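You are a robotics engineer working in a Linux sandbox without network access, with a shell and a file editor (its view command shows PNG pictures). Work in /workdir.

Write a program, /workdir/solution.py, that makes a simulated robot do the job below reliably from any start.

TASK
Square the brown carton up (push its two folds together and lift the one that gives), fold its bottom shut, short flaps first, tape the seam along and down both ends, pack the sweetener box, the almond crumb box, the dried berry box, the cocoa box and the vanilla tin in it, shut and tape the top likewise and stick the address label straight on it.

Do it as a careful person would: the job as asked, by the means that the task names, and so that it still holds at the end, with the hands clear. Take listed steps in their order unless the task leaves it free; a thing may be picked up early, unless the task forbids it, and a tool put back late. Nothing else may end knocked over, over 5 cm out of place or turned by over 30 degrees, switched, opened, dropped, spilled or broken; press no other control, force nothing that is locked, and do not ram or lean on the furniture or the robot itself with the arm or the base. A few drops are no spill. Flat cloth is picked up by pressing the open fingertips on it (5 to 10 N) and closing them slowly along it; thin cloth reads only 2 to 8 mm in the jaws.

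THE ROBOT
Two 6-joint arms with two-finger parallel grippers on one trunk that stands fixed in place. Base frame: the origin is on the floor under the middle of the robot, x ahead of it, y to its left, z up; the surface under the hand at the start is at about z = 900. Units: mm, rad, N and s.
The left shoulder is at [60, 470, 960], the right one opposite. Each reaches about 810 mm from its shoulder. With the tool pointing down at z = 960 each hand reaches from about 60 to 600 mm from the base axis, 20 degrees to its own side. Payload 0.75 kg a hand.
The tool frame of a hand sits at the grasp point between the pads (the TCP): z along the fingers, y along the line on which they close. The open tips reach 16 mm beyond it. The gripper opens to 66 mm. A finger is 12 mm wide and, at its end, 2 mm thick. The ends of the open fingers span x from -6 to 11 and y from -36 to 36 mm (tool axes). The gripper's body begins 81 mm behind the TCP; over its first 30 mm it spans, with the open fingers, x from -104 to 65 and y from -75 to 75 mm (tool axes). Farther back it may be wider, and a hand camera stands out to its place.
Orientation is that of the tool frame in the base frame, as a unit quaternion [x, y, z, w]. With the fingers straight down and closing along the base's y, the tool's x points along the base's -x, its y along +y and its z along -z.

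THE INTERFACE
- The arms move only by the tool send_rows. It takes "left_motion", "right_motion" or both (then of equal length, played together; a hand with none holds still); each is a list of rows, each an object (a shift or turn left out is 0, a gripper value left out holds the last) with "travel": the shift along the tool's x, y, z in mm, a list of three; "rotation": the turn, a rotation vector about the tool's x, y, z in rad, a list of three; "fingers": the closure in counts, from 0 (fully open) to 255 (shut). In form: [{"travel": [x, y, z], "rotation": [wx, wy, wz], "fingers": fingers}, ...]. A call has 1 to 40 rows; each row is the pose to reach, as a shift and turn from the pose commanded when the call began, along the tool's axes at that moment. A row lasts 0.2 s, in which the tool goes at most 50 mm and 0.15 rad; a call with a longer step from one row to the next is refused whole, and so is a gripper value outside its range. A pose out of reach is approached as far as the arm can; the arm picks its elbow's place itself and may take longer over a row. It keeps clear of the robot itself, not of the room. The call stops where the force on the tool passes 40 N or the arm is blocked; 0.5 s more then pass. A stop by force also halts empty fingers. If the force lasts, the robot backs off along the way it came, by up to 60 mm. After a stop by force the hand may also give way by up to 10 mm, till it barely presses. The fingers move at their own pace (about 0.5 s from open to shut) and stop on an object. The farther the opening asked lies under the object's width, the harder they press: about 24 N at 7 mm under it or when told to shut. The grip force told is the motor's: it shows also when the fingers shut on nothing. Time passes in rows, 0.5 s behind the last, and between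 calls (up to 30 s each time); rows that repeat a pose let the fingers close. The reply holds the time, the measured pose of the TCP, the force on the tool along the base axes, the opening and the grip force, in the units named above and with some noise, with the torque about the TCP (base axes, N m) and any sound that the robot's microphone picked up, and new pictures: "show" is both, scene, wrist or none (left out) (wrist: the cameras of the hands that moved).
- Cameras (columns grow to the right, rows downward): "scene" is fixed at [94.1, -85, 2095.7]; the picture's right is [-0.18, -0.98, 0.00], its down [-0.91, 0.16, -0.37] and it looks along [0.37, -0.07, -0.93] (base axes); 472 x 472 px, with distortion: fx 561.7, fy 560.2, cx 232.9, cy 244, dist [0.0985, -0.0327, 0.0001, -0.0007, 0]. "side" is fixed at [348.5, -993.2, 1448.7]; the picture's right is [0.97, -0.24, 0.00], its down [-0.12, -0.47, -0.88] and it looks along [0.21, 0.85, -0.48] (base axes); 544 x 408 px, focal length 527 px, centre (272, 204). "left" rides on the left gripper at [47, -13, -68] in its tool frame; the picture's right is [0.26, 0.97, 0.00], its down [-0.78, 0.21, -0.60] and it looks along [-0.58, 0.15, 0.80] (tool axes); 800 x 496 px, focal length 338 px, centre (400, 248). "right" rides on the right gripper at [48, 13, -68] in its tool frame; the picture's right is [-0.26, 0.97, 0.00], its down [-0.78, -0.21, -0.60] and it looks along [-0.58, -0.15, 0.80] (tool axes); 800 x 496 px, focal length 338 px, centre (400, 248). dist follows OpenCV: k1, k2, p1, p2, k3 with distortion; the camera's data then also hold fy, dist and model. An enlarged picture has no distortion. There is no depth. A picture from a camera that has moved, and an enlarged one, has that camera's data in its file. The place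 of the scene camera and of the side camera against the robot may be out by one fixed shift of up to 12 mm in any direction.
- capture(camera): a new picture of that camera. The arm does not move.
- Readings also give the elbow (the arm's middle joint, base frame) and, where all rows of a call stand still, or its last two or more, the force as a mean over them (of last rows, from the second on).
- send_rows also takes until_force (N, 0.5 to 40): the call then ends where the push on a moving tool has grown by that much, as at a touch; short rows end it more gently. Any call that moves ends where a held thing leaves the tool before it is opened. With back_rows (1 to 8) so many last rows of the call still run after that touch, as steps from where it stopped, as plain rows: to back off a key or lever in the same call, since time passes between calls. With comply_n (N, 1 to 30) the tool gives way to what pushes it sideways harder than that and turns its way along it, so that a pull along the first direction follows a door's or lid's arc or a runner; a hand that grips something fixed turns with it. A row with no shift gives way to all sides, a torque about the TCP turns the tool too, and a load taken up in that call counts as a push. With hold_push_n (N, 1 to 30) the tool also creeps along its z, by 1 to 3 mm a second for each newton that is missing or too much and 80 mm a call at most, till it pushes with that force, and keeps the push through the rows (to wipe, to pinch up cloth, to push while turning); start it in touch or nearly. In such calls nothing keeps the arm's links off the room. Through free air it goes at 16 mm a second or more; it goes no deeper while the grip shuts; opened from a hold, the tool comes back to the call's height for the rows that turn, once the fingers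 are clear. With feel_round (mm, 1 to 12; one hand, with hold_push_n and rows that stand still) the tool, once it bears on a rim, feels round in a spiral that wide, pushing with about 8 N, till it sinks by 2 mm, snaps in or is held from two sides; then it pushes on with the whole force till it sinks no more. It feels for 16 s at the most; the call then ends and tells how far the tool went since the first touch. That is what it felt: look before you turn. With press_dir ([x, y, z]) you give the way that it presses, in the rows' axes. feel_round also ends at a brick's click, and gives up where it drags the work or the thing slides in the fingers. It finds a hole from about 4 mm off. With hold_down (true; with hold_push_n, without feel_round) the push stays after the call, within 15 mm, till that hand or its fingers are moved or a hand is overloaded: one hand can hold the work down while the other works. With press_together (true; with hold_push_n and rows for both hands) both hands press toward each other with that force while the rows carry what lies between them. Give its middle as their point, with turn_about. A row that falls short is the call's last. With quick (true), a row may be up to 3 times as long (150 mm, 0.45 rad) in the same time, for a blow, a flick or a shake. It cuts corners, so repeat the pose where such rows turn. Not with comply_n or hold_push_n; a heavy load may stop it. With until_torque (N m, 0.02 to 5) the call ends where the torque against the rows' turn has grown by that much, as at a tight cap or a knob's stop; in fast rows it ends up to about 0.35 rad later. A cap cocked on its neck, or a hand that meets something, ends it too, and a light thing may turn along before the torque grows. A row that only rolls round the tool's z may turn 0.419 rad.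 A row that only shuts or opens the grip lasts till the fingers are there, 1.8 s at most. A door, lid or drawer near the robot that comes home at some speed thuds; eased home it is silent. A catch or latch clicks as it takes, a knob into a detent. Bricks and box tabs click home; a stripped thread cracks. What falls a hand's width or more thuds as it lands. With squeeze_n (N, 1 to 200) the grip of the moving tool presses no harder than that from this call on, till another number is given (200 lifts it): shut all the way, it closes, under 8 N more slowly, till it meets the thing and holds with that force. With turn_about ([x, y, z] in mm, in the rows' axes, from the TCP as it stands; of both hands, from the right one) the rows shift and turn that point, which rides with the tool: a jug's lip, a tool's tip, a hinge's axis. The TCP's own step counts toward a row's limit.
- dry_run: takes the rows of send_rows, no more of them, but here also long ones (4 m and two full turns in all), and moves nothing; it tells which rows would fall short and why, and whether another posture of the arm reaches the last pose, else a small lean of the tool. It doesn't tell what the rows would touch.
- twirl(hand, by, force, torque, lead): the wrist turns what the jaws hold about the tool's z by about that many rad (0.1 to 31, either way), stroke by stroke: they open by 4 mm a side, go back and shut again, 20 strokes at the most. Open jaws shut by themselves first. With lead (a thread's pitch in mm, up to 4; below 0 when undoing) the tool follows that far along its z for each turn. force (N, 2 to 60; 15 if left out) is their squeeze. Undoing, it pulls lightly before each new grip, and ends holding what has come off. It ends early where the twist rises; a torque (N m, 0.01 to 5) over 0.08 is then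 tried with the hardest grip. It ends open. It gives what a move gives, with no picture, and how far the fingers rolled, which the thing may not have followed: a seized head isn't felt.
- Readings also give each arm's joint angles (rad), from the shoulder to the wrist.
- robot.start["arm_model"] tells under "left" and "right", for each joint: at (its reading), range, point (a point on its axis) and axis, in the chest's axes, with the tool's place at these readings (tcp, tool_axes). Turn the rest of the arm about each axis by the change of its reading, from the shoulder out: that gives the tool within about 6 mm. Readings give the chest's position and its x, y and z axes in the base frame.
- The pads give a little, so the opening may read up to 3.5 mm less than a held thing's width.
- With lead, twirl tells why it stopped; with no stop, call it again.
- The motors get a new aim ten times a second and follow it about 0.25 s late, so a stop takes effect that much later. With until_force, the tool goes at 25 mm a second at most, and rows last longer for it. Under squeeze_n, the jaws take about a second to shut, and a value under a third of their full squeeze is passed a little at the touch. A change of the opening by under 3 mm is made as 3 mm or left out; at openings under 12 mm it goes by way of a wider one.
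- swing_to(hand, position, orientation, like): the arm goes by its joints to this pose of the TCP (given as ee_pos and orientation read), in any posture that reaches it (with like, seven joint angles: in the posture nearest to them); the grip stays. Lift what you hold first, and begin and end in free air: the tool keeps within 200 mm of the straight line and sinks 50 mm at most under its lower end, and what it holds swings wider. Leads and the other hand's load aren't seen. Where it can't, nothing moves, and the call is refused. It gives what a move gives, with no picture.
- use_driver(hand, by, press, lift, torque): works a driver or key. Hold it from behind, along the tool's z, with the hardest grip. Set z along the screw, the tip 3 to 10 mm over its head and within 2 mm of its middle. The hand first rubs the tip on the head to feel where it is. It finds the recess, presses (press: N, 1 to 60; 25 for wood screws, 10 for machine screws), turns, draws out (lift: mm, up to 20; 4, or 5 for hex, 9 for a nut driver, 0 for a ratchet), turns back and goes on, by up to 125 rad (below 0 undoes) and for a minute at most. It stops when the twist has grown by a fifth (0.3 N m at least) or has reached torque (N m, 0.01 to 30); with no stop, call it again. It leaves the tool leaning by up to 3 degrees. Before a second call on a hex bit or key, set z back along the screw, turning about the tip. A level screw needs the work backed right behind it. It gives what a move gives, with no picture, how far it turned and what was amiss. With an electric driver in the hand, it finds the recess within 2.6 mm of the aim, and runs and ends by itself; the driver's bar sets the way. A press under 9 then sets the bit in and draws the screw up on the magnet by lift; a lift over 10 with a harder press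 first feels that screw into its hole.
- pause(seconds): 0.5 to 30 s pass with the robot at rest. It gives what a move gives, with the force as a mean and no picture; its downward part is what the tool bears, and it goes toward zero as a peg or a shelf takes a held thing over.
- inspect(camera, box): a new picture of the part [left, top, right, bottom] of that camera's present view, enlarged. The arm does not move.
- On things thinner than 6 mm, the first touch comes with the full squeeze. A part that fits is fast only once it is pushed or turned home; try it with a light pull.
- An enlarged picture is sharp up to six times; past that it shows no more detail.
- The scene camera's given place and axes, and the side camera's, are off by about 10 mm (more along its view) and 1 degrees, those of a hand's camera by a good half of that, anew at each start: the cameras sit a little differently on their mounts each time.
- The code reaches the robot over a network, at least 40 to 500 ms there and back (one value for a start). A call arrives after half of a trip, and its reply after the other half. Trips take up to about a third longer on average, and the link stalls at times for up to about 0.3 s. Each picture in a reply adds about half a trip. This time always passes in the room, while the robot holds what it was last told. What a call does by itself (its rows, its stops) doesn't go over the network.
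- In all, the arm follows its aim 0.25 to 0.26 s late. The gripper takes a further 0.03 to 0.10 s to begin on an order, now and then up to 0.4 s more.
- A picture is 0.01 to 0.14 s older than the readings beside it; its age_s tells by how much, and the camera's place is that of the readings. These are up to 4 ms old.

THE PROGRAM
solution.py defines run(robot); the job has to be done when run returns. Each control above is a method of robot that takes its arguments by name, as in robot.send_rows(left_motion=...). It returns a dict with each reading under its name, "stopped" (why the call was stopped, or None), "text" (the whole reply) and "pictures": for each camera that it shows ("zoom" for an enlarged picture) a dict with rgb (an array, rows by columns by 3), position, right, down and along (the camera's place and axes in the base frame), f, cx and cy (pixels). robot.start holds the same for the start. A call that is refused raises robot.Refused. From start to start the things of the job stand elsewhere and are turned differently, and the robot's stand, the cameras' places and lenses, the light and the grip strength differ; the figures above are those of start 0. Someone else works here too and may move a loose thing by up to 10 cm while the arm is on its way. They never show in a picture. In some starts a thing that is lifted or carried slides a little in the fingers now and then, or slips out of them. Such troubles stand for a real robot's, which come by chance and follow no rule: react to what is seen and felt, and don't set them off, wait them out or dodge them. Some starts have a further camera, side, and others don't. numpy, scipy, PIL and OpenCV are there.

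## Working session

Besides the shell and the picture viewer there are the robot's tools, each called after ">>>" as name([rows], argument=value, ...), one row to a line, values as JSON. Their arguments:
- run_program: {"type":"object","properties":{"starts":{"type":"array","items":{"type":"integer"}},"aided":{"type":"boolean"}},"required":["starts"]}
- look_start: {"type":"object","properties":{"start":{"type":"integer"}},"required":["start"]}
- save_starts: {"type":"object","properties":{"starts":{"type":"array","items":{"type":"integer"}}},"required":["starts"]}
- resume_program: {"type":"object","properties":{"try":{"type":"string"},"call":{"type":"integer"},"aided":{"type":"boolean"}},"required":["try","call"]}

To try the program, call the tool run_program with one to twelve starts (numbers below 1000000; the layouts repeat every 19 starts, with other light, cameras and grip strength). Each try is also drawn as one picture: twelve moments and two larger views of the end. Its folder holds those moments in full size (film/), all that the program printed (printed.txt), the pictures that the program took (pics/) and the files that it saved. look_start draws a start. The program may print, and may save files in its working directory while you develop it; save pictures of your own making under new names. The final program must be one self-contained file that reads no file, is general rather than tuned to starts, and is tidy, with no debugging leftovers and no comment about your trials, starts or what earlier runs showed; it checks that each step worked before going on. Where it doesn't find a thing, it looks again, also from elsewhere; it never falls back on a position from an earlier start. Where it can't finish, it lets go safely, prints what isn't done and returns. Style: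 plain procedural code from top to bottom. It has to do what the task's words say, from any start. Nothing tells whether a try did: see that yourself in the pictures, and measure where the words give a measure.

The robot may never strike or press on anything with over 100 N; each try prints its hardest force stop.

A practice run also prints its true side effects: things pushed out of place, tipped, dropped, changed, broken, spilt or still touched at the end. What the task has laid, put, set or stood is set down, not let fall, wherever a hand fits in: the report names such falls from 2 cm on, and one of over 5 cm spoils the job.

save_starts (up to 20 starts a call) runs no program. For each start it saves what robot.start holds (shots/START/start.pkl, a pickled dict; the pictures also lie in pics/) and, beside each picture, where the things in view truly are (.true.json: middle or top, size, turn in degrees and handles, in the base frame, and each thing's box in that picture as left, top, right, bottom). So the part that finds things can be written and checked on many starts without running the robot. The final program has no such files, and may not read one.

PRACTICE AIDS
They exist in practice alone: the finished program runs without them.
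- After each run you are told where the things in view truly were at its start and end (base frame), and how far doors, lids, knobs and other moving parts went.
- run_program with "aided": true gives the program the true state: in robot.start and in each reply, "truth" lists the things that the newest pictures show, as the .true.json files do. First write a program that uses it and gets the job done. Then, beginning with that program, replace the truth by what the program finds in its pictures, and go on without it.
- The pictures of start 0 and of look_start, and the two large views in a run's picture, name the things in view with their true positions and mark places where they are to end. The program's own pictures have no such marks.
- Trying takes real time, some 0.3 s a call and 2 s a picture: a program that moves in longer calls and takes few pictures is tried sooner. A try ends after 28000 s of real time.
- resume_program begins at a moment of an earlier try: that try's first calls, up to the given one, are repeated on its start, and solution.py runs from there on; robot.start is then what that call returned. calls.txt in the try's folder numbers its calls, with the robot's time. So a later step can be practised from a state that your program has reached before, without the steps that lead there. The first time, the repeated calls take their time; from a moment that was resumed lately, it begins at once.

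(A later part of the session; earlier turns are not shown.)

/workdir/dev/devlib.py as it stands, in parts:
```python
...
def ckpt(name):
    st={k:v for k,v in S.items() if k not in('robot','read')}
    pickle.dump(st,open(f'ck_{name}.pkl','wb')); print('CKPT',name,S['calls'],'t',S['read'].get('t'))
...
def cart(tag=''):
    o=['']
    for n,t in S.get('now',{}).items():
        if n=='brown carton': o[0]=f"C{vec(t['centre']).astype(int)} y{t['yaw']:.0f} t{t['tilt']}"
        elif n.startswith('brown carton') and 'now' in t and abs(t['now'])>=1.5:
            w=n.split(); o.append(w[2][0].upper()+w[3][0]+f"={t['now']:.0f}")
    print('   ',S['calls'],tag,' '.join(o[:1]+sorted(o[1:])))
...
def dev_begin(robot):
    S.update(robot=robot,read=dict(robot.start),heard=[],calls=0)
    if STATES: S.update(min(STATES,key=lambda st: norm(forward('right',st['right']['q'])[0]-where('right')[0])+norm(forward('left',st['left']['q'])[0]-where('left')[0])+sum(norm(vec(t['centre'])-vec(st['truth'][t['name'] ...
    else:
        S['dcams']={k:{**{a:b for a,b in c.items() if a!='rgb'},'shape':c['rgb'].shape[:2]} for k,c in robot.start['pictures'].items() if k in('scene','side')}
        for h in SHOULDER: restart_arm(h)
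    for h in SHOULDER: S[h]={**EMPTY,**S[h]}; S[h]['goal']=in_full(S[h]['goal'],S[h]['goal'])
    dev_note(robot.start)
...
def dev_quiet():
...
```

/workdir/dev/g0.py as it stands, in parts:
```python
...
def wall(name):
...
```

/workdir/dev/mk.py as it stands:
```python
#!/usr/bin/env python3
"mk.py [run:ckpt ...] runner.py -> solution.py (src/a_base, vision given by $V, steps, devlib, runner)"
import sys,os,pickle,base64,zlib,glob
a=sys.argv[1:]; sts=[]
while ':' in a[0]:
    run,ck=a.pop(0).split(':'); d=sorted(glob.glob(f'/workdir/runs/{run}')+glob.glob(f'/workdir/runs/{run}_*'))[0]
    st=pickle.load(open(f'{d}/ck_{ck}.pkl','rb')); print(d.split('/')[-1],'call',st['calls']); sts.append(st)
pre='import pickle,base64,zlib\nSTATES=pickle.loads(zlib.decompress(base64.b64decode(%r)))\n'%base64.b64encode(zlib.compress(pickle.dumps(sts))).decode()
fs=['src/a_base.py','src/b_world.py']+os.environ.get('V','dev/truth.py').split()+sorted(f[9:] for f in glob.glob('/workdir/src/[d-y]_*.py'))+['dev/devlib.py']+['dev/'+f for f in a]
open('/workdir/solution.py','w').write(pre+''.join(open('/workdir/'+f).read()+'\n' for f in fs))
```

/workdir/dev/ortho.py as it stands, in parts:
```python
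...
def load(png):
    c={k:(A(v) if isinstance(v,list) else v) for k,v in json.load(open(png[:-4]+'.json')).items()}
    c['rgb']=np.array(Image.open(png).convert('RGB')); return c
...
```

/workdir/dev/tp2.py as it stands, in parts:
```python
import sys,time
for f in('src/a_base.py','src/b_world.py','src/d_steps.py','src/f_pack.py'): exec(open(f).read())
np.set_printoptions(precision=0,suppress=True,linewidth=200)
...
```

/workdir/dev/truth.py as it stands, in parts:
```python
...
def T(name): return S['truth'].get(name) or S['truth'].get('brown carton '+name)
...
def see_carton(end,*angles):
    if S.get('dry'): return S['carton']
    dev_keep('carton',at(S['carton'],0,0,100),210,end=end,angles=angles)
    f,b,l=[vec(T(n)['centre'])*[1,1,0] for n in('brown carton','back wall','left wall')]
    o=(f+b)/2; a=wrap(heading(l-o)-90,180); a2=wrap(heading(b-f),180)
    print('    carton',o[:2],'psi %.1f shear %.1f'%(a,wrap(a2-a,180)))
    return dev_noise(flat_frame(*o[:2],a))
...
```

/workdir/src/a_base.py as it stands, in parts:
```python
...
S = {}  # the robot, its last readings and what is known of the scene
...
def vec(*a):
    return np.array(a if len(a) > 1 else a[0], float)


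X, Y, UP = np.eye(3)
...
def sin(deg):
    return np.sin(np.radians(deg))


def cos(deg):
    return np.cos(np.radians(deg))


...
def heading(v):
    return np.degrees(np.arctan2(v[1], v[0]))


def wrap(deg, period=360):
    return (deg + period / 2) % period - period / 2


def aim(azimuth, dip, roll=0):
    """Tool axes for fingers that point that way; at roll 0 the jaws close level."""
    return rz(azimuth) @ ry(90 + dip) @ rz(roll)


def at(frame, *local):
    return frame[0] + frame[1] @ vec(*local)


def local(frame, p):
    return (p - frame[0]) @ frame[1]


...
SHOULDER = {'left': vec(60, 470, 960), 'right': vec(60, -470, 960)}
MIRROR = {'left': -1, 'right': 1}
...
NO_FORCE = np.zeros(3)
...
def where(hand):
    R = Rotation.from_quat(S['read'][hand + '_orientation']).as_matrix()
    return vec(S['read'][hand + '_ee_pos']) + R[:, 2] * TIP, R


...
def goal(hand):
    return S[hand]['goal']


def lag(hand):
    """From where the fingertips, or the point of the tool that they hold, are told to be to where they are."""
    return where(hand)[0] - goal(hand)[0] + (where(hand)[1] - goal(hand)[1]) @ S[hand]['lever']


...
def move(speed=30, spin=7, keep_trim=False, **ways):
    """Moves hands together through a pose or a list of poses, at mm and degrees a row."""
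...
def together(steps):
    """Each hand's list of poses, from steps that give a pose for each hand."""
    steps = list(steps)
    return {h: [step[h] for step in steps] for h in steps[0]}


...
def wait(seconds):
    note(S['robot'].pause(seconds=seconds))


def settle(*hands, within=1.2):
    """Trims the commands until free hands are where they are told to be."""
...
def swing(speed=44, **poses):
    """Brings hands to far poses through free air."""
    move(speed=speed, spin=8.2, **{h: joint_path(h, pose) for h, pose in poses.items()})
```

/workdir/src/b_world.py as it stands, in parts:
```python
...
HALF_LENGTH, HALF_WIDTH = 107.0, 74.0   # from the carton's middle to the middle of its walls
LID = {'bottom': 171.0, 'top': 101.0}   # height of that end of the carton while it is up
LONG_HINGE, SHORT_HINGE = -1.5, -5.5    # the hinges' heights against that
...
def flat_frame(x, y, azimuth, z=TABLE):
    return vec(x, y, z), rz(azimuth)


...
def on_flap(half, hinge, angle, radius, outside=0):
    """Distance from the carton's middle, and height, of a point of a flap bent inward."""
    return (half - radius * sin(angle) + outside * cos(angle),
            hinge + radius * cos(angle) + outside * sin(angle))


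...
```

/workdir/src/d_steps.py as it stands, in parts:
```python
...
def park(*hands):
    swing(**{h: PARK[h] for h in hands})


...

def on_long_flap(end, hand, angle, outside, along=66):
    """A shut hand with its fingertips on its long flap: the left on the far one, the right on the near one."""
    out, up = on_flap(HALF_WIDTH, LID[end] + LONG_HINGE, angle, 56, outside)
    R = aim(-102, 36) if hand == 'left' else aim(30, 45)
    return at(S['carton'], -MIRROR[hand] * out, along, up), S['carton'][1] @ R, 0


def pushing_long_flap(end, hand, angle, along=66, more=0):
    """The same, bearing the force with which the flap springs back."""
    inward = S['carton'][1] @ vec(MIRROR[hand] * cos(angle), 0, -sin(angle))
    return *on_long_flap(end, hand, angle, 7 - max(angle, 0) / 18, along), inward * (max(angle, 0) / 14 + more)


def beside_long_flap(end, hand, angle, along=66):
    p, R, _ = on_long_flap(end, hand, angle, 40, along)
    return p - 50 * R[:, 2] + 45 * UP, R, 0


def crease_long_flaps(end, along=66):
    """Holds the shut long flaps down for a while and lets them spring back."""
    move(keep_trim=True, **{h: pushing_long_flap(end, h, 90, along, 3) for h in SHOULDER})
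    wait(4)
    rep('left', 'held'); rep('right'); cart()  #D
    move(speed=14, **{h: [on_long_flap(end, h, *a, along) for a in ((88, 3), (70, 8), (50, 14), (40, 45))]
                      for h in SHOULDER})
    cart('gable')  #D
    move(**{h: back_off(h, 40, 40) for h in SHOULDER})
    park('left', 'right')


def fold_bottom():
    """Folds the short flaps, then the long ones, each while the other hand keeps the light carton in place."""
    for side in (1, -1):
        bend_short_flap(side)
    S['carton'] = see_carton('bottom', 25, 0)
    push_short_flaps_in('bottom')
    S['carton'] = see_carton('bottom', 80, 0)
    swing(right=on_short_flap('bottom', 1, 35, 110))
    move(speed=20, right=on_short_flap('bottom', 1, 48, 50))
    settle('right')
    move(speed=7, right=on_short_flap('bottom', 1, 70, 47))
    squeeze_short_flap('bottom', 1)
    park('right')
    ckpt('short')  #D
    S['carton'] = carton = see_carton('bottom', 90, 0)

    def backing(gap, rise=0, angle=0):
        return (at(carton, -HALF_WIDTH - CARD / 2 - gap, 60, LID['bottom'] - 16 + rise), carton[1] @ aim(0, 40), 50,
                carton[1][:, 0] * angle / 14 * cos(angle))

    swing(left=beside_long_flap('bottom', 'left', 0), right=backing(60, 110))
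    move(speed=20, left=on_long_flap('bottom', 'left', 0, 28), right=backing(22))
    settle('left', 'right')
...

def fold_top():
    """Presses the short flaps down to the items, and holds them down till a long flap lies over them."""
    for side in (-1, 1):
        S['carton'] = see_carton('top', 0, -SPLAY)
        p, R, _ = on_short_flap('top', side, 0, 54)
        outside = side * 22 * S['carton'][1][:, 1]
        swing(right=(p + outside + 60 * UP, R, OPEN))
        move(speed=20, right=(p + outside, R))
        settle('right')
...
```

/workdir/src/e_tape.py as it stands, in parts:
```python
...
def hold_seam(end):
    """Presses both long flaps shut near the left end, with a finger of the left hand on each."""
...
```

View /workdir/pics/m.png

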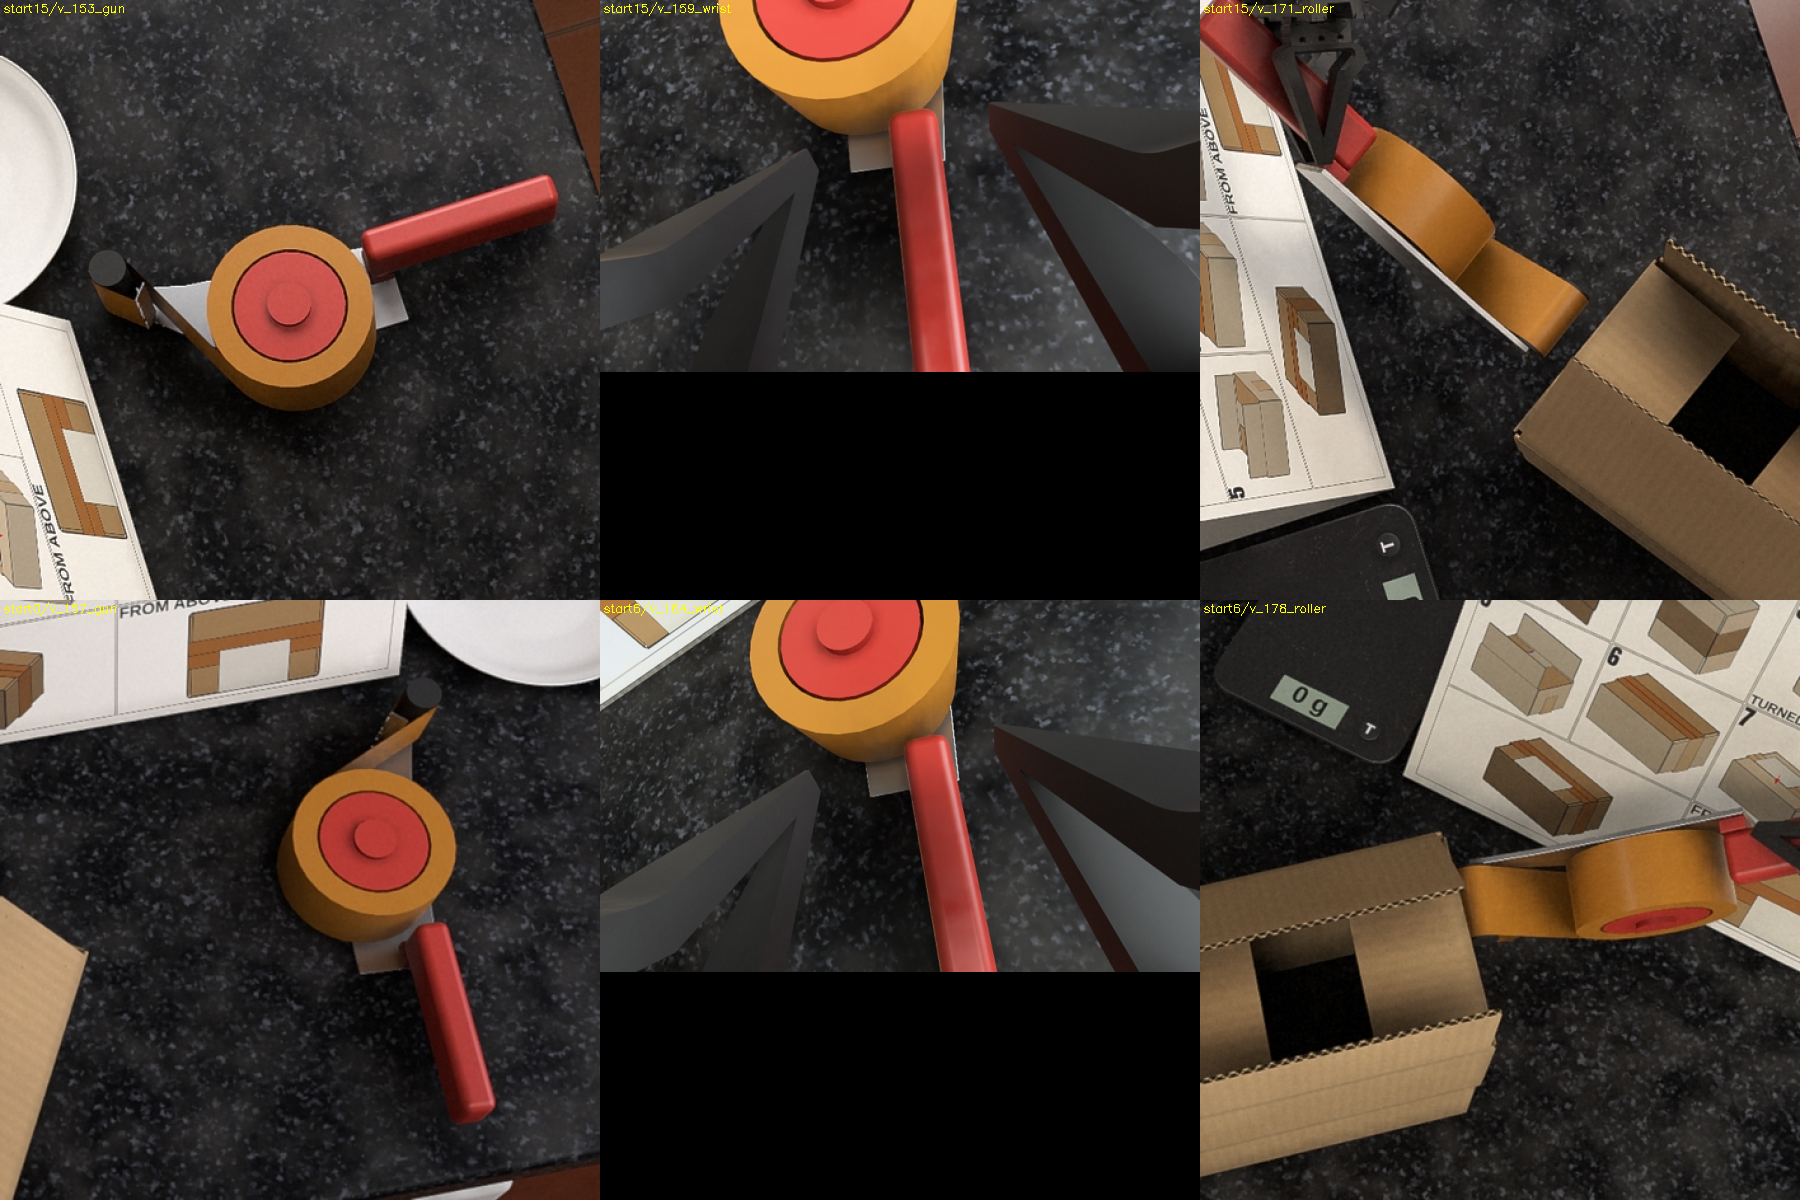

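```bash
cd /workdir; python3 - <<'EOF'
import re
p='src/d_steps.py'; s=open(p).read()
a=s.index('def on_long_flap('); b=s.index('def beside_long_flap(')
s=s[:a]+'''def on_long_flap(end, hand, angle, outside, along=66):
    """A shut hand with its fingertips on its long flap: the left on the far one, the right on the near one."""
    out, up = on_flap(HALF_WIDTH, LID[end] + LONG_HINGE, angle, 50, outside)
    R = aim(-102, 36) if hand == 'left' else aim(30, 45)
    return at(S['carton'], -MIRROR[hand] * out, along, up), S['carton'][1] @ R, 0


def pushing_long_flap(end, hand, angle, along=66, rest=0):
    """The same, bearing the force with which the flap springs back."""
    inward = S['carton'][1] @ vec(MIRROR[hand] * cos(angle), 0, -sin(angle))
    return *on_long_flap(end, hand, angle, 7 - max(angle, 0) / 18, along), inward * np.clip((angle - rest) / 4.5, 0, 8)


'''+s[b:]
s=s.replace("move(keep_trim=True, **{h: pushing_long_flap(end, h, 90, along, 3) for h in SHOULDER})\n    wait(4)","move(speed=7, **{h: [pushing_long_flap(end, h, a, along) for a in (80, 90, 94)] for h in SHOULDER})\n    wait(4)")
a=s.index("    S['carton'] = carton = see_carton('bottom', 90, 0)"); b=s.index('def fold_top')
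s=s[:a]+'''    fold_long_flaps()


def fold_long_flaps():
    S['carton'] = see_carton('bottom', 90, 0)
    swing(**{h: beside_long_flap('bottom', h, 0) for h in SHOULDER})
    move(speed=20, **{h: on_long_flap('bottom', h, 0, 28) for h in SHOULDER})
    settle('left', 'right')
    for angle in (2, 16, 30, 43, 56, 69):
        move(speed=7, keep_trim=True, **{h: pushing_long_flap('bottom', h, angle) for h in SHOULDER})
        settle('left', 'right', within=5)
        rel('left', angle); rel('right'); cart()  #D
    crease_long_flaps('bottom')


'''+s[b:]
open(p,'w').write(s)
EOF
cat >> dev/devlib.py <<'EOF'
def true_frame():
    f,b,l=[vec(T(n)['centre'])*[1,1,0] for n in('brown carton','back wall','left wall')]
    o=(f+b)/2; a=wrap(heading(l-o)-90,180); return flat_frame(*o[:2],a)
def rel(h,tag=''):
    if not S.get('dry'): print('   ',tag,h[0],'in carton',local(true_frame(),where(h)[0]),'lag',lag(h)@S['carton'][1],'F',(vec(S['read'][h+'_wrist_force'])@S['carton'][1]).astype(int))
def moved():
    if not S.get('dry'): f=true_frame(); print('       carton moved',local(S['carton'],f[0])[:2],'turn %.1f'%wrap(heading(f[1][:,0])-heading(S['carton'][1][:,0])))
EOF
cat > dev/h2.py <<'EOF'
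def run(robot):
    dev_begin(robot); dev_quiet()
    fold_long_flaps(); ckpt('long')
    S['carton']=c=see_carton('bottom',90,53)
    hold_seam('bottom'); moved()
    def push(gap,f=0,z=130): return at(c,0,-108.5-gap,z),c[1]@aim(72,33),0,c[1][:,1]*f
    swing(right=push(60,0,220)); move(right=push(20)); settle('right')
    for N in (15,25):
        move(keep_trim=True,left=(*goal('left')[:3],-N*UP)); rel('left','N%d'%N); moved(); cart()
        for f in (0,3,5,7,9,12):
            move(speed=6,keep_trim=True,right=push(0,f)); rel('right',f); rel('left'); moved()
            if local(c,true_frame()[0])[1]>12: break
        cart(); move(speed=6,right=push(10)); moved(); rel('left')
EOF
python3 dev/mk.py 065_start15:short h2.py
```

```text
065_start15 call 136
```

>>> resume_program(try="065_start15", call=136, aided=true)

```text
start 15: the program ran to its end; ended at 365 s after 37 calls; force stops 0; side effects: parcel back is still touched; parcel left bottom is still touched; picture: runs/067_start15/film.png
truly, at the start (base frame, mm): brown carton middle [474.0, -295.0, 902.0], turned -90.0 degrees; sweetener box middle [560.0, 20.0, 932.0], turned -90.0 degrees; brown carton inside top [432.0, -295.0, 976.0], turned -90.0 degrees; almond crumb box middle [560.0, -60.0, 932.0], turned -90.0 degrees; dried berry box middle [385.0, 75.0, 931.0], turned -90.0 degrees; cocoa box middle [385.0, 165.0, 931.0], turned -90.0 degrees; vanilla tin middle [400.0, -20.0, 934.0], turned -90.0 degrees; address label middle [521.0, 150.0, 989.0], turned -90.0 degrees; brown carton left bottom flap middle [393.0, -262.0, 908.0], turned to 0.0 degrees (shut 90.0, open 0.0); beater middle [656.0, 659.0, 1045.0], turned 1.0 degrees; brown carton front bottom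 flap middle [389.0, -295.0, 902.0], turned to 0.0 degrees (shut 90.0, open 0.0); brown carton left wall middle [474.0, -262.0, 908.0], turned to 2.0 degrees (shut 90.0, open 0.0); brown carton back bottom flap middle [389.0, -440.0, 911.0], turned to 0.0 degrees (shut 90.0, open 0.0); brown carton right bottom flap middle [393.0, -473.0, 904.0], turned to -0.0 degrees (shut 90.0, open 0.0); brown carton left top flap middle [556.0, -262.0, 908.0], turned to 0.0 degrees (shut 90.0, open 0.0); steel mixing bowl middle [723.0, 554.0, 973.0], turned -90.0 degrees
truly, at the end (base frame, mm): brown carton middle [310.0, -276.0, 1026.0], turned -52.0 degrees; sweetener box middle [559.0, 28.0, 932.0], turned -91.0 degrees; brown carton inside top [366.0, -228.0, 1070.0], turned -52.0 degrees; almond crumb box middle [558.0, -52.0, 932.0], turned -91.0 degrees; dried berry box middle [385.0, 87.0, 931.0], turned -91.0 degrees; cocoa box middle [387.0, 177.0, 931.0], turned -91.0 degrees; vanilla tin middle [401.0, -2.0, 934.0], turned -94.0 degrees; address label middle [523.0, 159.0, 989.0], turned -91.0 degrees; brown carton left bottom flap middle [319.0, -166.0, 1044.0], turned to 125.6 degrees (shut 90.0, open 0.0); brown carton right wall middle [433.0, -313.0, 1037.0], turned to 91.9 degrees (shut 90.0, open 0.0); brown carton back wall middle [424.0, -181.0, 1029.0], turned to 88.1 degrees (shut 90.0, open 0.0); brown carton left wall middle [302.0, -145.0, 1019.0], turned to 91.9 degrees (shut 90.0, open 0.0); brown carton back bottom flap middle [403.0, -189.0, 1108.0], turned to 32.6 degrees (shut 90.0, open 0.0); brown carton right top flap middle [438.0, -317.0, 956.0], turned to 0.3 degrees (shut 90.0, open 0.0); brown carton right bottom flap middle [406.0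, -282.0, 1075.0], turned to 94.1 degrees (shut 90.0, open 0.0); brown carton left top flap middle [308.0, -150.0, 938.0], turned to 1.3 degrees (shut 90.0, open 0.0)
truly, parts that move: brown carton left bottom flap turns from 90 (shut) to 0 (open) degrees: 0 at the start, 0 to 125.6 on the way, 125.6 at the end; brown carton front bottom flap turns from 90 (shut) to 0 (open) degrees: 0 at the start, 0 to 14.7 on the way, 1.3 at the end; brown carton left wall turns from 90 (shut) to 0 (open) degrees: 2 at the start, 2 to 92.4 on the way, 91.9 at the end; brown carton back bottom flap turns from 90 (shut) to 0 (open) degrees: 0 at the start, -7.8 to 44.4 on the way, 32.6 at the end; brown carton right bottom flap turns from 90 (shut) to 0 (open) degrees: -0 at the start, -0 to 94.3 on the way, 94.1 at the end; brown carton left top flap turns from 90 (shut) to 0 (open) degrees: 0 at the start, -0.9 to 3 on the way, 1.3 at the end; brown carton front top flap turns from 90 (shut) to 0 (open) degrees: 0.1 at the start, -0.8 to 0.1 on the way, -0.8 at the end; brown carton right wall turns from 90 (shut) to 0 (open) degrees: 89.2 at the start, 87.3 to 92 on the way, 91.9 at the end
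```

```bash
cd /workdir; cut -c1-150 runs/067*/log.txt
```

```text
    carton [ 382. -238.] psi 45.0 shear -0.5
    2 l in carton [ 84.6  61.4 221.5] lag [ 3.2 -1.7  1.8] F [4 4 0]
     r in carton [-76.8  69.5 219.1] lag [-0.1  0.4 -0.6] F [-7  0 -5]
    141  C[ 327 -291 1021] y-43 t90 Bb=-5 Bw=93 Fb=2 Lb=92 Lw=87 Rb=94
    16 l in carton [ 60.2  60.8 221.5] lag [ 2.6 -2.6  2.2] F [ 1 -9  8]
     r in carton [-72.   78.4 217.7] lag [ 1.5 -1.9 -1.6] F [-9 -1 -5]
    142  C[ 347 -287 1021] y-38 t90 Bb=13 Bw=93 Fb=8 Lb=92 Lw=87 Rb=94
    30 l in carton [ 39.   62.5 211.3] lag [ 2.  -0.2 -4.2] F [10  6  2]
     r in carton [-68.2  71.3 211.7] lag [ 1.7 -2.1 -3.8] F [-13   0  -2]
    144  C[ 347 -278 1024] y-40 t90 Bb=44 Bw=93 Fb=15 Lb=92 Lw=87 Rb=94
    43 l in carton [-38.8  90.2 186.6] lag [-50.4  18.1 -22.6] F [ 3  7 -2]
     r in carton [-76.8  75.9 208.4] lag [-0.5  0.7 -0.9] F [ 0  0 -3]
    146  C[ 359 -268 1023] y-41 t91 Bb=33 Bw=93 Fb=2 Lb=92 Lw=87 Rb=94
    56 l in carton [-41.7  97.2 178.7] lag [-39.8  14.9 -22. ] F [ 8 14 -2]
     r in carton [-75.6  88.4 198.1] lag [-2.1  0.2 -2.5] F [-1 -2  4]
    147  C[ 378 -266 1026] y-35 t92 Bb=33 Bw=93 Fb=2 Lb=93 Lt=2 Lw=87 Rb=94
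    69 l in carton [-42.4  95.7 182.2] lag [-27.4   9.7  -8.2] F [2 5 6]
     r in carton [-73.7  92.7 191.5] lag [-0.4 -0.   1.1] F [-8 -2 -2]
    150  C[ 388 -262 1031] y-33 t94 Bb=33 Bw=93 Fb=2 Lb=93 Lt=3 Lw=87 Rb=94
152 held l [ 336. -180. 1061.] lag [-15.2  -4.2  -6.4] rot 1.8 F [  2 -10  14] w 0.0
152  r [ 314. -207. 1076.] lag [-2.6  1.9  8. ] rot 1.2 F [-3 -6 11] w 0.0
    152  C[ 391 -248 1032] y-29 t91 Bb=33 Bw=93 Fb=2 Lb=124 Lt=3 Lw=87 Rb=94
    153 gable C[ 369 -256 1022] y-44 t90 Bb=29 Bw=93 Lb=95 Lt=2 Lw=87 Rb=94 Rw=87
CKPT long 155 t 333.4
    carton [ 422.5 -205.5] psi 45.0 shear -2.2
162 seam l [ 377. -150. 1048.] lag [  2.2   6.9 -26.2] rot 4.1 F [ 3 -3 13] w 33.0
    162  C[ 312 -278 1025] y-53 t89 Bb=33 Bw=88 Lb=124 Lw=92 Rb=94
       carton moved [-55.3  19.1] turn -6.5
    N15 l in carton [ 54.9  58.7 147.7] lag [  6.1   3.7 -26.3] F [ 0 -1 12]
       carton moved [-55.   19.5] turn -6.4
    168  C[ 312 -277 1026] y-52 t89 Bb=33 Bw=88 Lb=124 Lw=92 Rb=94 Rw=92
    0 r in carton [  70.1 -121.1  128.3] lag [ 1.2 -0.2 -1.7] F [ 11 -11   2]
     l in carton [ 54.8  58.7 147.7] lag [  6.    3.8 -26.3] F [ 0 -1 13]
       carton moved [-55.   19.5] turn -6.4
    169  C[ 312 -277 1026] y-52 t89 Bb=33 Bw=88 Lb=124 Lw=92 Rb=94 Rw=92
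       carton moved [-55.   19.5] turn -6.4
     l in carton [ 54.8  58.7 147.7] lag [  6.    3.8 -26.3] F [ 0 -1 13]
    N25 l in carton [ 55.6  59.  146.1] lag [  5.8   6.4 -27.9] F [ -5 -12  32]
       carton moved [-55.7  21.6] turn -6.0
    171  C[ 310 -276 1026] y-52 t89 Bb=33 Bw=88 Lb=126 Lw=92 Rb=94 Rw=92
    0 r in carton [  70.3 -123.   128.9] lag [ 1.2  0.4 -1.1] F [ 11 -11   1]
     l in carton [ 55.4  59.1 145.9] lag [  5.6   6.5 -28.1] F [-2 -6 31]
       carton moved [-55.7  21.6] turn -6.0
    172  C[ 310 -276 1026] y-52 t89 Bb=33 Bw=88 Lb=126 Lw=92 Rb=94 Rw=92
       carton moved [-55.7  21.6] turn -6.0
     l in carton [ 55.3  59.2 145.9] lag [  5.5   6.6 -28.1] F [-3 -6 30]
```

```bash
cd /workdir; python3 - <<'EOF'
p='src/d_steps.py'; s=open(p).read()
a=s.index('def on_long_flap('); b=s.index('def fold_bottom(')
s=s[:a]+'''def on_long_flap(end, hand, angle, outside, along=66, radius=54):
    """A shut hand with its fingertips on its long flap: the left on the far one, the right on the near one."""
    out, up = on_flap(HALF_WIDTH, LID[end] + LONG_HINGE, angle, radius, outside)
    R = aim(-108, 36) if hand == 'left' else aim(25, 40)
    return at(S['carton'], -MIRROR[hand] * out, along, up), S['carton'][1] @ R, 0


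def pushing_long_flap(end, hand, angle, along=66, rest=0):
    """The same, bearing the force with which the flap springs back."""
    inward = S['carton'][1] @ vec(MIRROR[hand] * cos(angle), 0, -sin(angle))
    return *on_long_flap(end, hand, angle, 7 - max(angle, 0) / 18, along), inward * np.clip((angle - rest) / 4, 0, 8)


def beside_long_flap(end, hand, angle, along=66):
    p, R, _ = on_long_flap(end, hand, angle, 40, along)
    return p - 50 * R[:, 2] + 45 * UP, R, 0


def crease_long_flap(end, hand, rest=0):
    """Folds a long flap shut and lets it spring back, while the other hand backs the opposite wall."""
    other = next(h for h in SHOULDER if h != hand)

    def backing(gap, force=NO_FORCE):
        return *on_long_flap(end, other, 0, gap + 5, radius=-20), -force * (1, 1, 0)

    def pushing(angle):
        pose = pushing_long_flap(end, hand, angle, rest=rest)
        return {hand: pose, other: backing(0, pose[3])}

    move(speed=20, **{hand: on_long_flap(end, hand, rest, 28), other: backing(22)})
    settle('left', 'right')
    move(speed=6, keep_trim=True, **{other: backing(0)})
    for angle in np.linspace(rest + 2, 70, 7):
        move(speed=7, keep_trim=True, **pushing(angle))
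        settle('left', 'right', within=5)
        rel(hand, round(angle)); rel(other); print('       trim', S['left']['trim'][:3] @ S['carton'][1]); cart()  #D
    move(speed=7, **together(pushing(angle) for angle in (80, 90, 94)))
    wait(4)
    rel(hand, 'held'); rel(other); cart()  #D
    move(speed=12, **{hand: [on_long_flap(end, hand, *a) for a in ((88, 3), (70, 8), (50, 14), (30, 35))],
                      other: [backing(0), backing(0), backing(0), backing(25)]})
    cart('gable')  #D


'''+s[b:]
a=s.index("def fold_long_flaps"); b=s.index('def fold_top')
s=s[:a]+'''def fold_long_flaps():
    S['carton'] = see_carton('bottom', 90, 0)
    swing(**{h: beside_long_flap('bottom', h, 0) for h in SHOULDER})
    crease_long_flap('bottom', 'left')
    move(speed=20, left=on_long_flap('bottom', 'left', 0, 30))
    crease_long_flap('bottom', 'right')
    move(**{h: beside_long_flap('bottom', h, 0) for h in SHOULDER})
    park('left', 'right')


'''+s[b:]
open(p,'w').write(s)
EOF
sed -i "s/    S\['carton'\]=c=see_carton('bottom',90,53)/    if T('front bottom flap')['now']<40 or T('back bottom flap')['now']<40: return\n&/" dev/h2.py
python3 dev/mk.py 065_start15:short h2.py
```

```text
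065_start15 call 136
```

>>> resume_program(try="065_start15", call=136, aided=true)

```text
start 15: the program crashed; ended at 406 s after 66 calls; force stops 0; side effects: parcel back bottom is still touched; picture: runs/068_start15/film.png
truly, at the start (base frame, mm): brown carton middle [474.0, -295.0, 902.0], turned -90.0 degrees; sweetener box middle [560.0, 20.0, 932.0], turned -90.0 degrees; brown carton inside top [432.0, -295.0, 976.0], turned -90.0 degrees; almond crumb box middle [560.0, -60.0, 932.0], turned -90.0 degrees; dried berry box middle [385.0, 75.0, 931.0], turned -90.0 degrees; cocoa box middle [385.0, 165.0, 931.0], turned -90.0 degrees; vanilla tin middle [400.0, -20.0, 934.0], turned -90.0 degrees; address label middle [521.0, 150.0, 989.0], turned -90.0 degrees; brown carton left bottom flap middle [393.0, -262.0, 908.0], turned to 0.0 degrees (shut 90.0, open 0.0); beater middle [656.0, 659.0, 1045.0], turned 1.0 degrees; brown carton front bottom flap middle [389.0, -295.0, 902.0], turned to 0.0 degrees (shut 90.0, open 0.0); brown carton left wall middle [474.0, -262.0, 908.0], turned to 2.0 degrees (shut 90.0, open 0.0); brown carton back bottom flap middle [389.0, -440.0, 911.0], turned to 0.0 degrees (shut 90.0, open 0.0); brown carton right bottom flap middle [393.0, -473.0, 904.0], turned to -0.0 degrees (shut 90.0, open 0.0); brown carton left top flap middle [556.0, -262.0, 908.0], turned to 0.0 degrees (shut 90.0, open 0.0); steel mixing bowl middle [723.0, 554.0, 973.0], turned -90.0 degrees
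truly, at the end (base frame, mm): brown carton middle [314.0, -346.0, 1021.0], turned -22.0 degrees; sweetener box middle [561.0, 22.0, 932.0], turned -90.0 degrees; brown carton inside top [342.0, -277.0, 1063.0], turned -22.0 degrees; almond crumb box middle [562.0, -58.0, 932.0], turned -90.0 degrees; dried berry box middle [386.0, 76.0, 931.0], turned -90.0 degrees; cocoa box middle [385.0, 166.0, 931.0], turned -90.0 degrees; vanilla tin middle [404.0, -13.0, 934.0], turned -93.0 degrees; address label middle [521.0, 152.0, 989.0], turned -90.0 degrees; brown carton left bottom flap middle [279.0, -253.0, 1064.0], turned to 92.3 degrees (shut 90.0, open 0.0); brown carton back bottom flap middle [360.0, -244.0, 1069.0], turned to 90.5 degrees (shut 90.0, open 0.0); brown carton left wall middle [245.0, -238.0, 1021.0], turned to 88.0 degrees (shut 90.0, open 0.0); brown carton back wall middle [374.0, -210.0, 1021.0], turned to 92.0 degrees (shut 90.0, open 0.0); brown carton front bottom flap middle [324.0, -320.0, 1093.0], turned to 50.6 degrees (shut 90.0, open 0.0); brown carton right bottom flap middle [409.0, -303.0, 1063.0], turned to 93.9 degrees (shut 90.0, open 0.0); brown carton right wall middle [443.0, -318.0, 1021.0], turned to 88.0 degrees (shut 90.0, open 0.0); brown carton left top flap middle [245.0, -238.0, 940.0], turned to -0.8 degrees (shut 90.0, open 0.0)
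truly, parts that move: brown carton left bottom flap turns from 90 (shut) to 0 (open) degrees: 0 at the start, 0 to 110.5 on the way, 92.3 at the end; brown carton front bottom flap turns from 90 (shut) to 0 (open) degrees: 0 at the start, 0 to 89.1 on the way, 50.6 at the end; brown carton left wall turns from 90 (shut) to 0 (open) degrees: 2 at the start, 2 to 90.8 on the way, 88 at the end; brown carton back bottom flap turns from 90 (shut) to 0 (open) degrees: 0 at the start, -7.8 to 90.5 on the way, 90.5 at the end; brown carton right bottom flap turns from 90 (shut) to 0 (open) degrees: -0 at the start, -0 to 94.3 on the way, 93.9 at the end; brown carton left top flap turns from 90 (shut) to 0 (open) degrees: 0 at the start, -0.9 to 0 on the way, -0.8 at the end; brown carton front top flap turns from 90 (shut) to 0 (open) degrees: 0.1 at the start, -0.5 to 3.1 on the way, 1.4 at the end; brown carton right wall turns from 90 (shut) to 0 (open) degrees: 89.2 at the start, 88 to 89.2 on the way, 88 at the end
  STOP 184 stopped in row 1 (left hand): the arm was blocked (hand on something outside); the commanded pose is now the measured one
  STOP 185 stopped in row 6 (left hand): the arm was blocked (hand on something outside); the commanded pose is now the measured one
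  STOP 186 stopped in row 6 (left hand): the arm was blocked (hand on something outside); the commanded pose is now the measured one
Traceback (most recent call last):
  File "solution.py", line 1576, in run
    swing(right=push(60,0,220)); move(right=push(20)); settle('right')
                                 ~~~~^^^^^^^^^^^^^^^^
  File "solution.py", line 351, in move
    play(paths, keep_trim)
    ~~~~^^^^^^^^^^^^^^^^^^
  File "solution.py", line 291, in play
    planned = {h: commands(h, path, keep_trim) for h, path in paths.items()}
                  ~~~~~~~~^^^^^^^^^^^^^^^^^^^^
  File "solution.py", line 273, in commands
    raise Failed(f'the {hand} hand cannot reach {p.round()}')
<run_path>.Failed: the right hand cannot reach [ 486. -328. 1075.]
```

```bash
cd /workdir; cut -c1-150 runs/068*/log.txt
```

```text
    carton [ 382. -238.] psi 45.0 shear -0.5
    2 l in carton [ 81.6  64.6 220.9] lag [ 1.8 -0.3 -2.8] F [ 0 -6  7]
     r in carton [-77.1  69.5 149.3] lag [ 1.1  0.7 -0.2] F [-6  0 -3]
       trim [ -4.4   0.1 -10.6]
    146  C[ 328 -291 1021] y-44 t90 Bb=-4 Bw=92 Lb=92 Lw=88 Rb=94
    13 l in carton [ 62.9  63.6 221.8] lag [-3.3  0.9 -1.7] F [ 4  9 -5]
     r in carton [-77.8  68.3 150.8] lag [ 2.6 -0.6  1.3] F [-3 -1 -2]
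       trim [ 2.4 -1.6 -3.9]
    149  C[ 330 -288 1021] y-43 t88 Bb=8 Bw=93 Lb=92 Lw=87 Rb=94
    25 l in carton [ 59.1  63.  220.4] lag [ 4.3 -0.8 -0.6] F [ 9 10  0]
     r in carton [-77.7  67.8 150.3] lag [ 3.  -0.7  0.8] F [-10   0  -3]
       trim [ 2.4 -1.6 -3.9]
    150  C[ 329 -288 1021] y-44 t89 Bb=13 Bw=93 Lb=92 Lw=87 Rb=94
    36 l in carton [ 33.7  64.3 217.4] lag [-10.1   3.3   1.2] F [ 4 -5  4]
     r in carton [-77.7  68.9 150.5] lag [ 3.7 -0.   1. ] F [-5  0 -1]
       trim [-10.5   3.3   7.8]
    154  C[ 332 -286 1021] y-41 t90 Bb=43 Bw=93 Ft=2 Lb=92 Lw=87 Rb=94
    47 l in carton [  7.5  74.3 204.6] lag [-27.8  11.1  -4.7] F [ 5 10  1]
     r in carton [-77.4  69.  151. ] lag [ 4.2 -0.5  1.5] F [-1 -1 -1]
       trim [-2.2  0.   5.4]
    156  C[ 332 -286 1021] y-41 t90 Bb=68 Bw=93 Ft=2 Lb=92 Lw=87 Rb=94
    59 l in carton [ 25.7  61.  198.5] lag [-1.3 -0.6 -2.3] F [-2 -8  3]
     r in carton [-77.8  69.  152.2] lag [3.7 0.1 2.7] F [-2  0 -3]
       trim [17.5 -6.  19. ]
    159  C[ 332 -286 1021] y-41 t90 Bb=67 Bw=93 Ft=2 Lb=92 Lw=87 Rb=94
    70 l in carton [ 22.5  61.5 192.4] lag [ 0.9 -0.3  1.5] F [4 7 2]
     r in carton [-77.6  69.  152.5] lag [3.8 0.1 3. ] F [-1  0 -1]
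       trim [ 5.8 -3.4 15.4]
    162  C[ 332 -286 1021] y-41 t90 Bb=75 Bw=93 Ft=2 Lb=92 Lw=87 Rb=94
    held l in carton [ 24.   60.9 179.5] lag [ 6.8 -0.8 12. ] F [-3 -9 13]
     r in carton [-78.7  70.1 151.7] lag [2.7 1.1 2.2] F [ 1 -2  0]
    164  C[ 332 -286 1021] y-41 t90 Bb=90 Bw=93 Ft=2 Lb=92 Lw=87 Rb=94
    165 gable C[ 332 -286 1021] y-41 t90 Bb=52 Bw=93 Ft=2 Lb=92 Lw=87 Rb=94
    2 r in carton [-79.1  70.2 225. ] lag [ 0.3 -0.2  1.3] F [-5  0 -4]
     l in carton [ 75.2  59.7 152.1] lag [-3.1  0.8  2.6] F [ 3 16 -3]
       trim [-1.8 -0.8 -2.7]
    173  C[ 332 -288 1021] y-41 t90 Bb=52 Bw=93 Lb=92 Lw=87 Rb=94
    13 r in carton [-65.9  73.7 224.2] lag [ 1.1 -1.6  0.7] F [-9 -1 -4]
     l in carton [ 79.6  59.2 151.2] lag [ 0.7 -0.5  1.7] F [ 6 11 -2]
       trim [-1.8 -0.8 -2.7]
    174  C[ 337 -291 1037] y-40 t96 Bb=52 Bw=93 Fb=5 Lb=92 Lw=87 Rb=94
    25 r in carton [-60.8  76.2 221.8] lag [ 0.6 -2.7  0.8] F [-13  -2   0]
     l in carton [ 81.2  59.8 149.7] lag [ 7.9 -0.9  0.2] F [14 13 -6]
       trim [-22.5   6.6  -2.3]
    178  C[ 346 -289 1046] y-38 t99 Bb=52 Bw=93 Fb=11 Lb=92 Lw=87 Rb=94
    36 r in carton [-52.2  74.3 216.5] lag [-0.8 -3.4  0.4] F [-18  -1   2]
     l in carton [ 80.6  58.6 149.2] lag [ 7.6 -3.9 -0.3] F [15 -1  2]
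       trim [-41.3  10.7  -2.5]
    182  C[ 345 -289 1041] y-39 t98 Bb=52 Bt=3 Bw=93 Fb=32 Lb=92 Lw=87 Rb=94
  STOP 184 stopped in row 1 (left hand): the arm was blocked (hand on something outside); the commanded pose is now the measured one
  STOP 185 stopped in row 6 (left hand): the arm was blocked (hand on something outside); the commanded pose is now the measured one
  STOP 186 stopped in row 6 (left hand): the arm was blocked (hand on something outside); the commanded pose is now the measured one
    47 r in carton [ 26.1  59.4 208.5] lag [ 0.2  2.  -0.8] F [3 0 1]
     l in carton [ 73.5  64.6 154. ] lag [-73.   22.6   4.5] F [ 1  1 -2]
       trim [-51.2  14.8  -2.1]
    188  C[ 315 -333 1021] y-26 t90 Bb=44 Bw=90 Fb=53 Lb=92 Lw=90 Rb=94
    59 r in carton [ 34.6  57.8 197.7] lag [ 0.7  3.  -3.1] F [0 0 7]
     l in carton [ 73.9  65.3 154. ] lag [-73.5  23.2   4.5] F [ 1  4 -3]
       trim [-51.2  14.8  -2.1]
    189  C[ 316 -334 1021] y-26 t90 Bb=43 Bw=90 Fb=62 Lb=92 Lw=90 Rb=94
    70 r in carton [ 39.8  56.  186.6] lag [-1.2  0.3 -4.3] F [ 0  1 -2]
     l in carton [ 82.3  61.9 154.8] lag [-66.6  20.4   5.3] F [ 2  5 -4]
       trim [-51.2  14.8  -2.1]
    191  C[ 317 -337 1021] y-26 t90 Bb=42 Bw=90 Fb=71 Lb=92 Lw=90 Rb=94
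    held r in carton [ 44.8  55.5 163.2] lag [-1.8  1.2 -4.3] F [1 0 7]
     l in carton [100.3  47.  157.9] lag [-45.8  12.4   8.4] F [ 1  3 -3]
    193  C[ 317 -338 1022] y-25 t90 Bb=42 Bw=90 Fb=89 Lb=110 Lw=90 Rb=94
    194 gable C[ 318 -336 1021] y-24 t90 Bb=41 Bw=91 Fb=51 Lb=92 Lw=89 Rb=94
CKPT long 196 t 385.3
    carton [ 349.5 -268.5] psi 65.5 shear -0.5
200 seam l [ 303. -235. 1083.] lag [15.   5.1  8.6] rot 2.4 F [ 1 -7 17] w 31.7
    200  C[ 314 -346 1021] y-22 t90 Bb=90 Bt=-4 Bw=92 Fb=51 Lb=92 Lw=88 Rb=94
       carton moved [-11.9   1.6] turn 1.9
  REACH right [ 486.  -327.9 1075. ] [-50.2  67.9 -53.6] 582 from [-0.   0.7  0.7  1.   2.2 -1.9] to [-0.   0.7  0.8  1.   2.2 -1.9]
```

```bash
cd /workdir; for r in 063_start10 064_start15 064_start0 064_start1 063_start0; do echo == $r; grep -o "^ *[0-9]* [a-z0-9]* C.*" runs/$r/log.txt | awk '{f="";b="";for(i=1;i<=NF;i++){if($i~/^Fb=/)f=$i; if($i~/^Bb=/)b=$i}; if(f b!=last) printf "%s:%s[%s %s] ",$1,$2,f,b; last=f b}'; echo; done; grep -h "Fb=\|Fb" runs/03[5-9]*/printed.txt runs/040*/printed.txt 2>/dev/null | awk '{for(i=1;i<=NF;i++) if($i~/^Fb=/) printf "%s ",$i}'
```

```text
== 063_start10
39:C[[ Bb=-11] 40:C[[ Bb=-33] 44:placed[ Bb=-28] 50:C[[ Bb=-29] 51:C[[ Bb=-32] 53:C[[ Bb=-30] 57:leaning[ Bb=-13] 59:C[[ Bb=-7] 60:hang[ Bb=-11] 61:up[ Bb=-13] 64:C[[ Bb=7] 67:free[ ] 116:80[Fb=-3 Bb=-6] 118:130[Fb=-2 Bb=-5] 121:C[[ Bb=-5] 145:C[[Fb=87 Bb=14] 147:C[[Fb=79 Bb=4] 148:gable[Fb=42 Bb=4] 175:C[[Fb=42 Bb=3] 192:C[[Fb=41 Bb=3] 193:C[[Fb=41 Bb=2] 194:C[[Fb=41 ] 195:C[[Fb=41 Bb=-4] 
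== 064_start15
52:C[[ Bb=-6] 53:C[[ Bb=-29] 57:placed[ Bb=-24] 61:C[[ Bb=-25] 65:sprung[ Bb=-15] 68:leaning[ Bb=-11] 70:C[[ Bb=-5] 71:hang[ Bb=-8] 72:up[ Bb=-11] 74:C[[ Bb=8] 77:free[ ] 139:C[[ Bb=65] 141:C[[Fb=90 Bb=68] 143:C[[Fb=90 Bb=71] 144:gable[Fb=53 Bb=41] 171:C[[Fb=86 Bb=90] 182:C[[Fb=85 Bb=90] 184:C[[Fb=84 Bb=90] 185:C[[Fb=83 Bb=90] 186:C[[Fb=82 Bb=90] 187:C[[Fb=81 Bb=90] 
== 064_start0
51:C[[ Bb=-8] 52:C[[ Bb=-32] 56:placed[ Bb=-25] 62:C[[ Bb=-26] 64:C[[ Bb=-25] 66:sprung[ Bb=-16] 69:leaning[ Bb=-11] 71:C[[ Bb=-5] 72:hang[ Bb=-8] 73:up[ Bb=-12] 75:C[[ Bb=7] 78:free[ ] 120:80[ Bb=-2] 152:C[[ Bb=31] 154:C[[Fb=68 Bb=13] 156:C[[Fb=72 Bb=13] 157:gable[Fb=41 Bb=13] 210:C[[Fb=41 Bb=15] 
== 064_start1
36:C[[ Bb=-8] 37:C[[ Bb=-30] 41:placed[ Bb=-24] 49:C[[ Bb=-30] 51:sprung[ Bb=-20] 54:leaning[ Bb=-16] 56:C[[ Bb=-6] 57:hang[ Bb=-11] 58:up[ Bb=-13] 60:C[[ Bb=9] 63:free[ ] 98:80[ Bb=-3] 100:130[Fb=-2 Bb=-3] 103:C[[ Bb=-3] 128:C[[ Bb=84] 130:C[[Fb=2 Bb=51] 159:C[[ Bb=90] 
== 063_start0
49:C[[ Bb=-8] 50:C[[ Bb=-33] 54:placed[ Bb=-25] 60:C[[ Bb=-27] 61:C[[ Bb=-29] 63:C[[ Bb=-26] 67:leaning[ Bb=-9] 69:C[[ Bb=-5] 70:hang[ Bb=-8] 71:up[ Bb=-12] 73:C[[ Bb=6] 76:free[ Bb=-2] 118:80[ Bb=-4] 149:C[[Fb=2 Bb=32] 182:C[[ Bb=91] 185:C[[ Bb=85] 194:C[[Fb=-2 Bb=85] 
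Fb=1.3 Fb=1.3 Fb=1.3 Fb=1.3 Fb=1.3 Fb=1.3 Fb=1.3 Fb=1.3 Fb=1.3 Fb=1.3 Fb=1.3 Fb=1.3 Fb=1.3 Fb=1.3 Fb=1.3 Fb=1.3 Fb=1.3 Fb=1.3 Fb=1.2 Fb=-0.8 Fb=-0.8 Fb=-0.8 Fb=-0.8 Fb=-0.8 Fb=-0.8 Fb=-0.8 Fb=-0.8 Fb=-0.8 Fb=-0.8 Fb=-0.8 Fb=-1.4 Fb=-1.5 Fb=18.7 Fb=10.6 Fb=6.1 Fb=7.5 Fb=7.6 Fb=6 Fb=5.6 Fb=5.6 Fb=5.2 Fb=3.9 Fb=3.9 Fb=3.9 Fb=3.9 Fb=3.9 Fb=-0.8 Fb=-0.8 Fb=-0.8 Fb=-0.8 Fb=-0.7 Fb=-0.7 Fb=-0.7 Fb=-0.7 Fb=-0.7 Fb=-0.7 Fb=-0.7 Fb=-0.7 Fb=-0.7 Fb=-0.7 Fb=-0.7 Fb=-0.7 Fb=-0.7 Fb=-0.6 Fb=-0.6 Fb=-1.5 Fb=-2.1 Fb=40.4 Fb=31.8 Fb=17.8 Fb=17.8 Fb=17.8 Fb=17.8 Fb=17.7 Fb=17.6 Fb=-17.7 Fb=-2.7 Fb=-2.7 Fb=-2.6 Fb=-2.6 Fb=-2.6 
```

```bash
cd /workdir; python3 - <<'EOF'
import pickle,numpy as np,glob
d=pickle.load(open('runs/066_start15/v_137_carton.pkl','rb'))
T=d['truth']
f,b,l=[np.array(T[n]['centre'])*[1,1,0] for n in('brown carton','brown carton back wall','brown carton left wall')]
o=(f+b)/2; a=np.radians(T['brown carton']['yaw']+90); R=np.array([[np.cos(a),-np.sin(a),0],[np.sin(a),np.cos(a),0],[0,0,1]])
for n,t in T.items():
    if 'carton' in n: print(n in d['now'],n,((np.array(t['centre'])-o)@R).round(1),{k:v for k,v in t.items() if k not in('name','centre','box')})
EOF
```

```text
True brown carton [-7.420e+01  7.000e-01  1.021e+03] {'size': [210.0, 96.0, 4.0], 'yaw': -45.0, 'tilt': 90, 'foot_top_z': [973.0, 1069.0]}Traceback (most recent call last):
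  File "<stdin>", line 7, in <module>
KeyError: 'centre'
```

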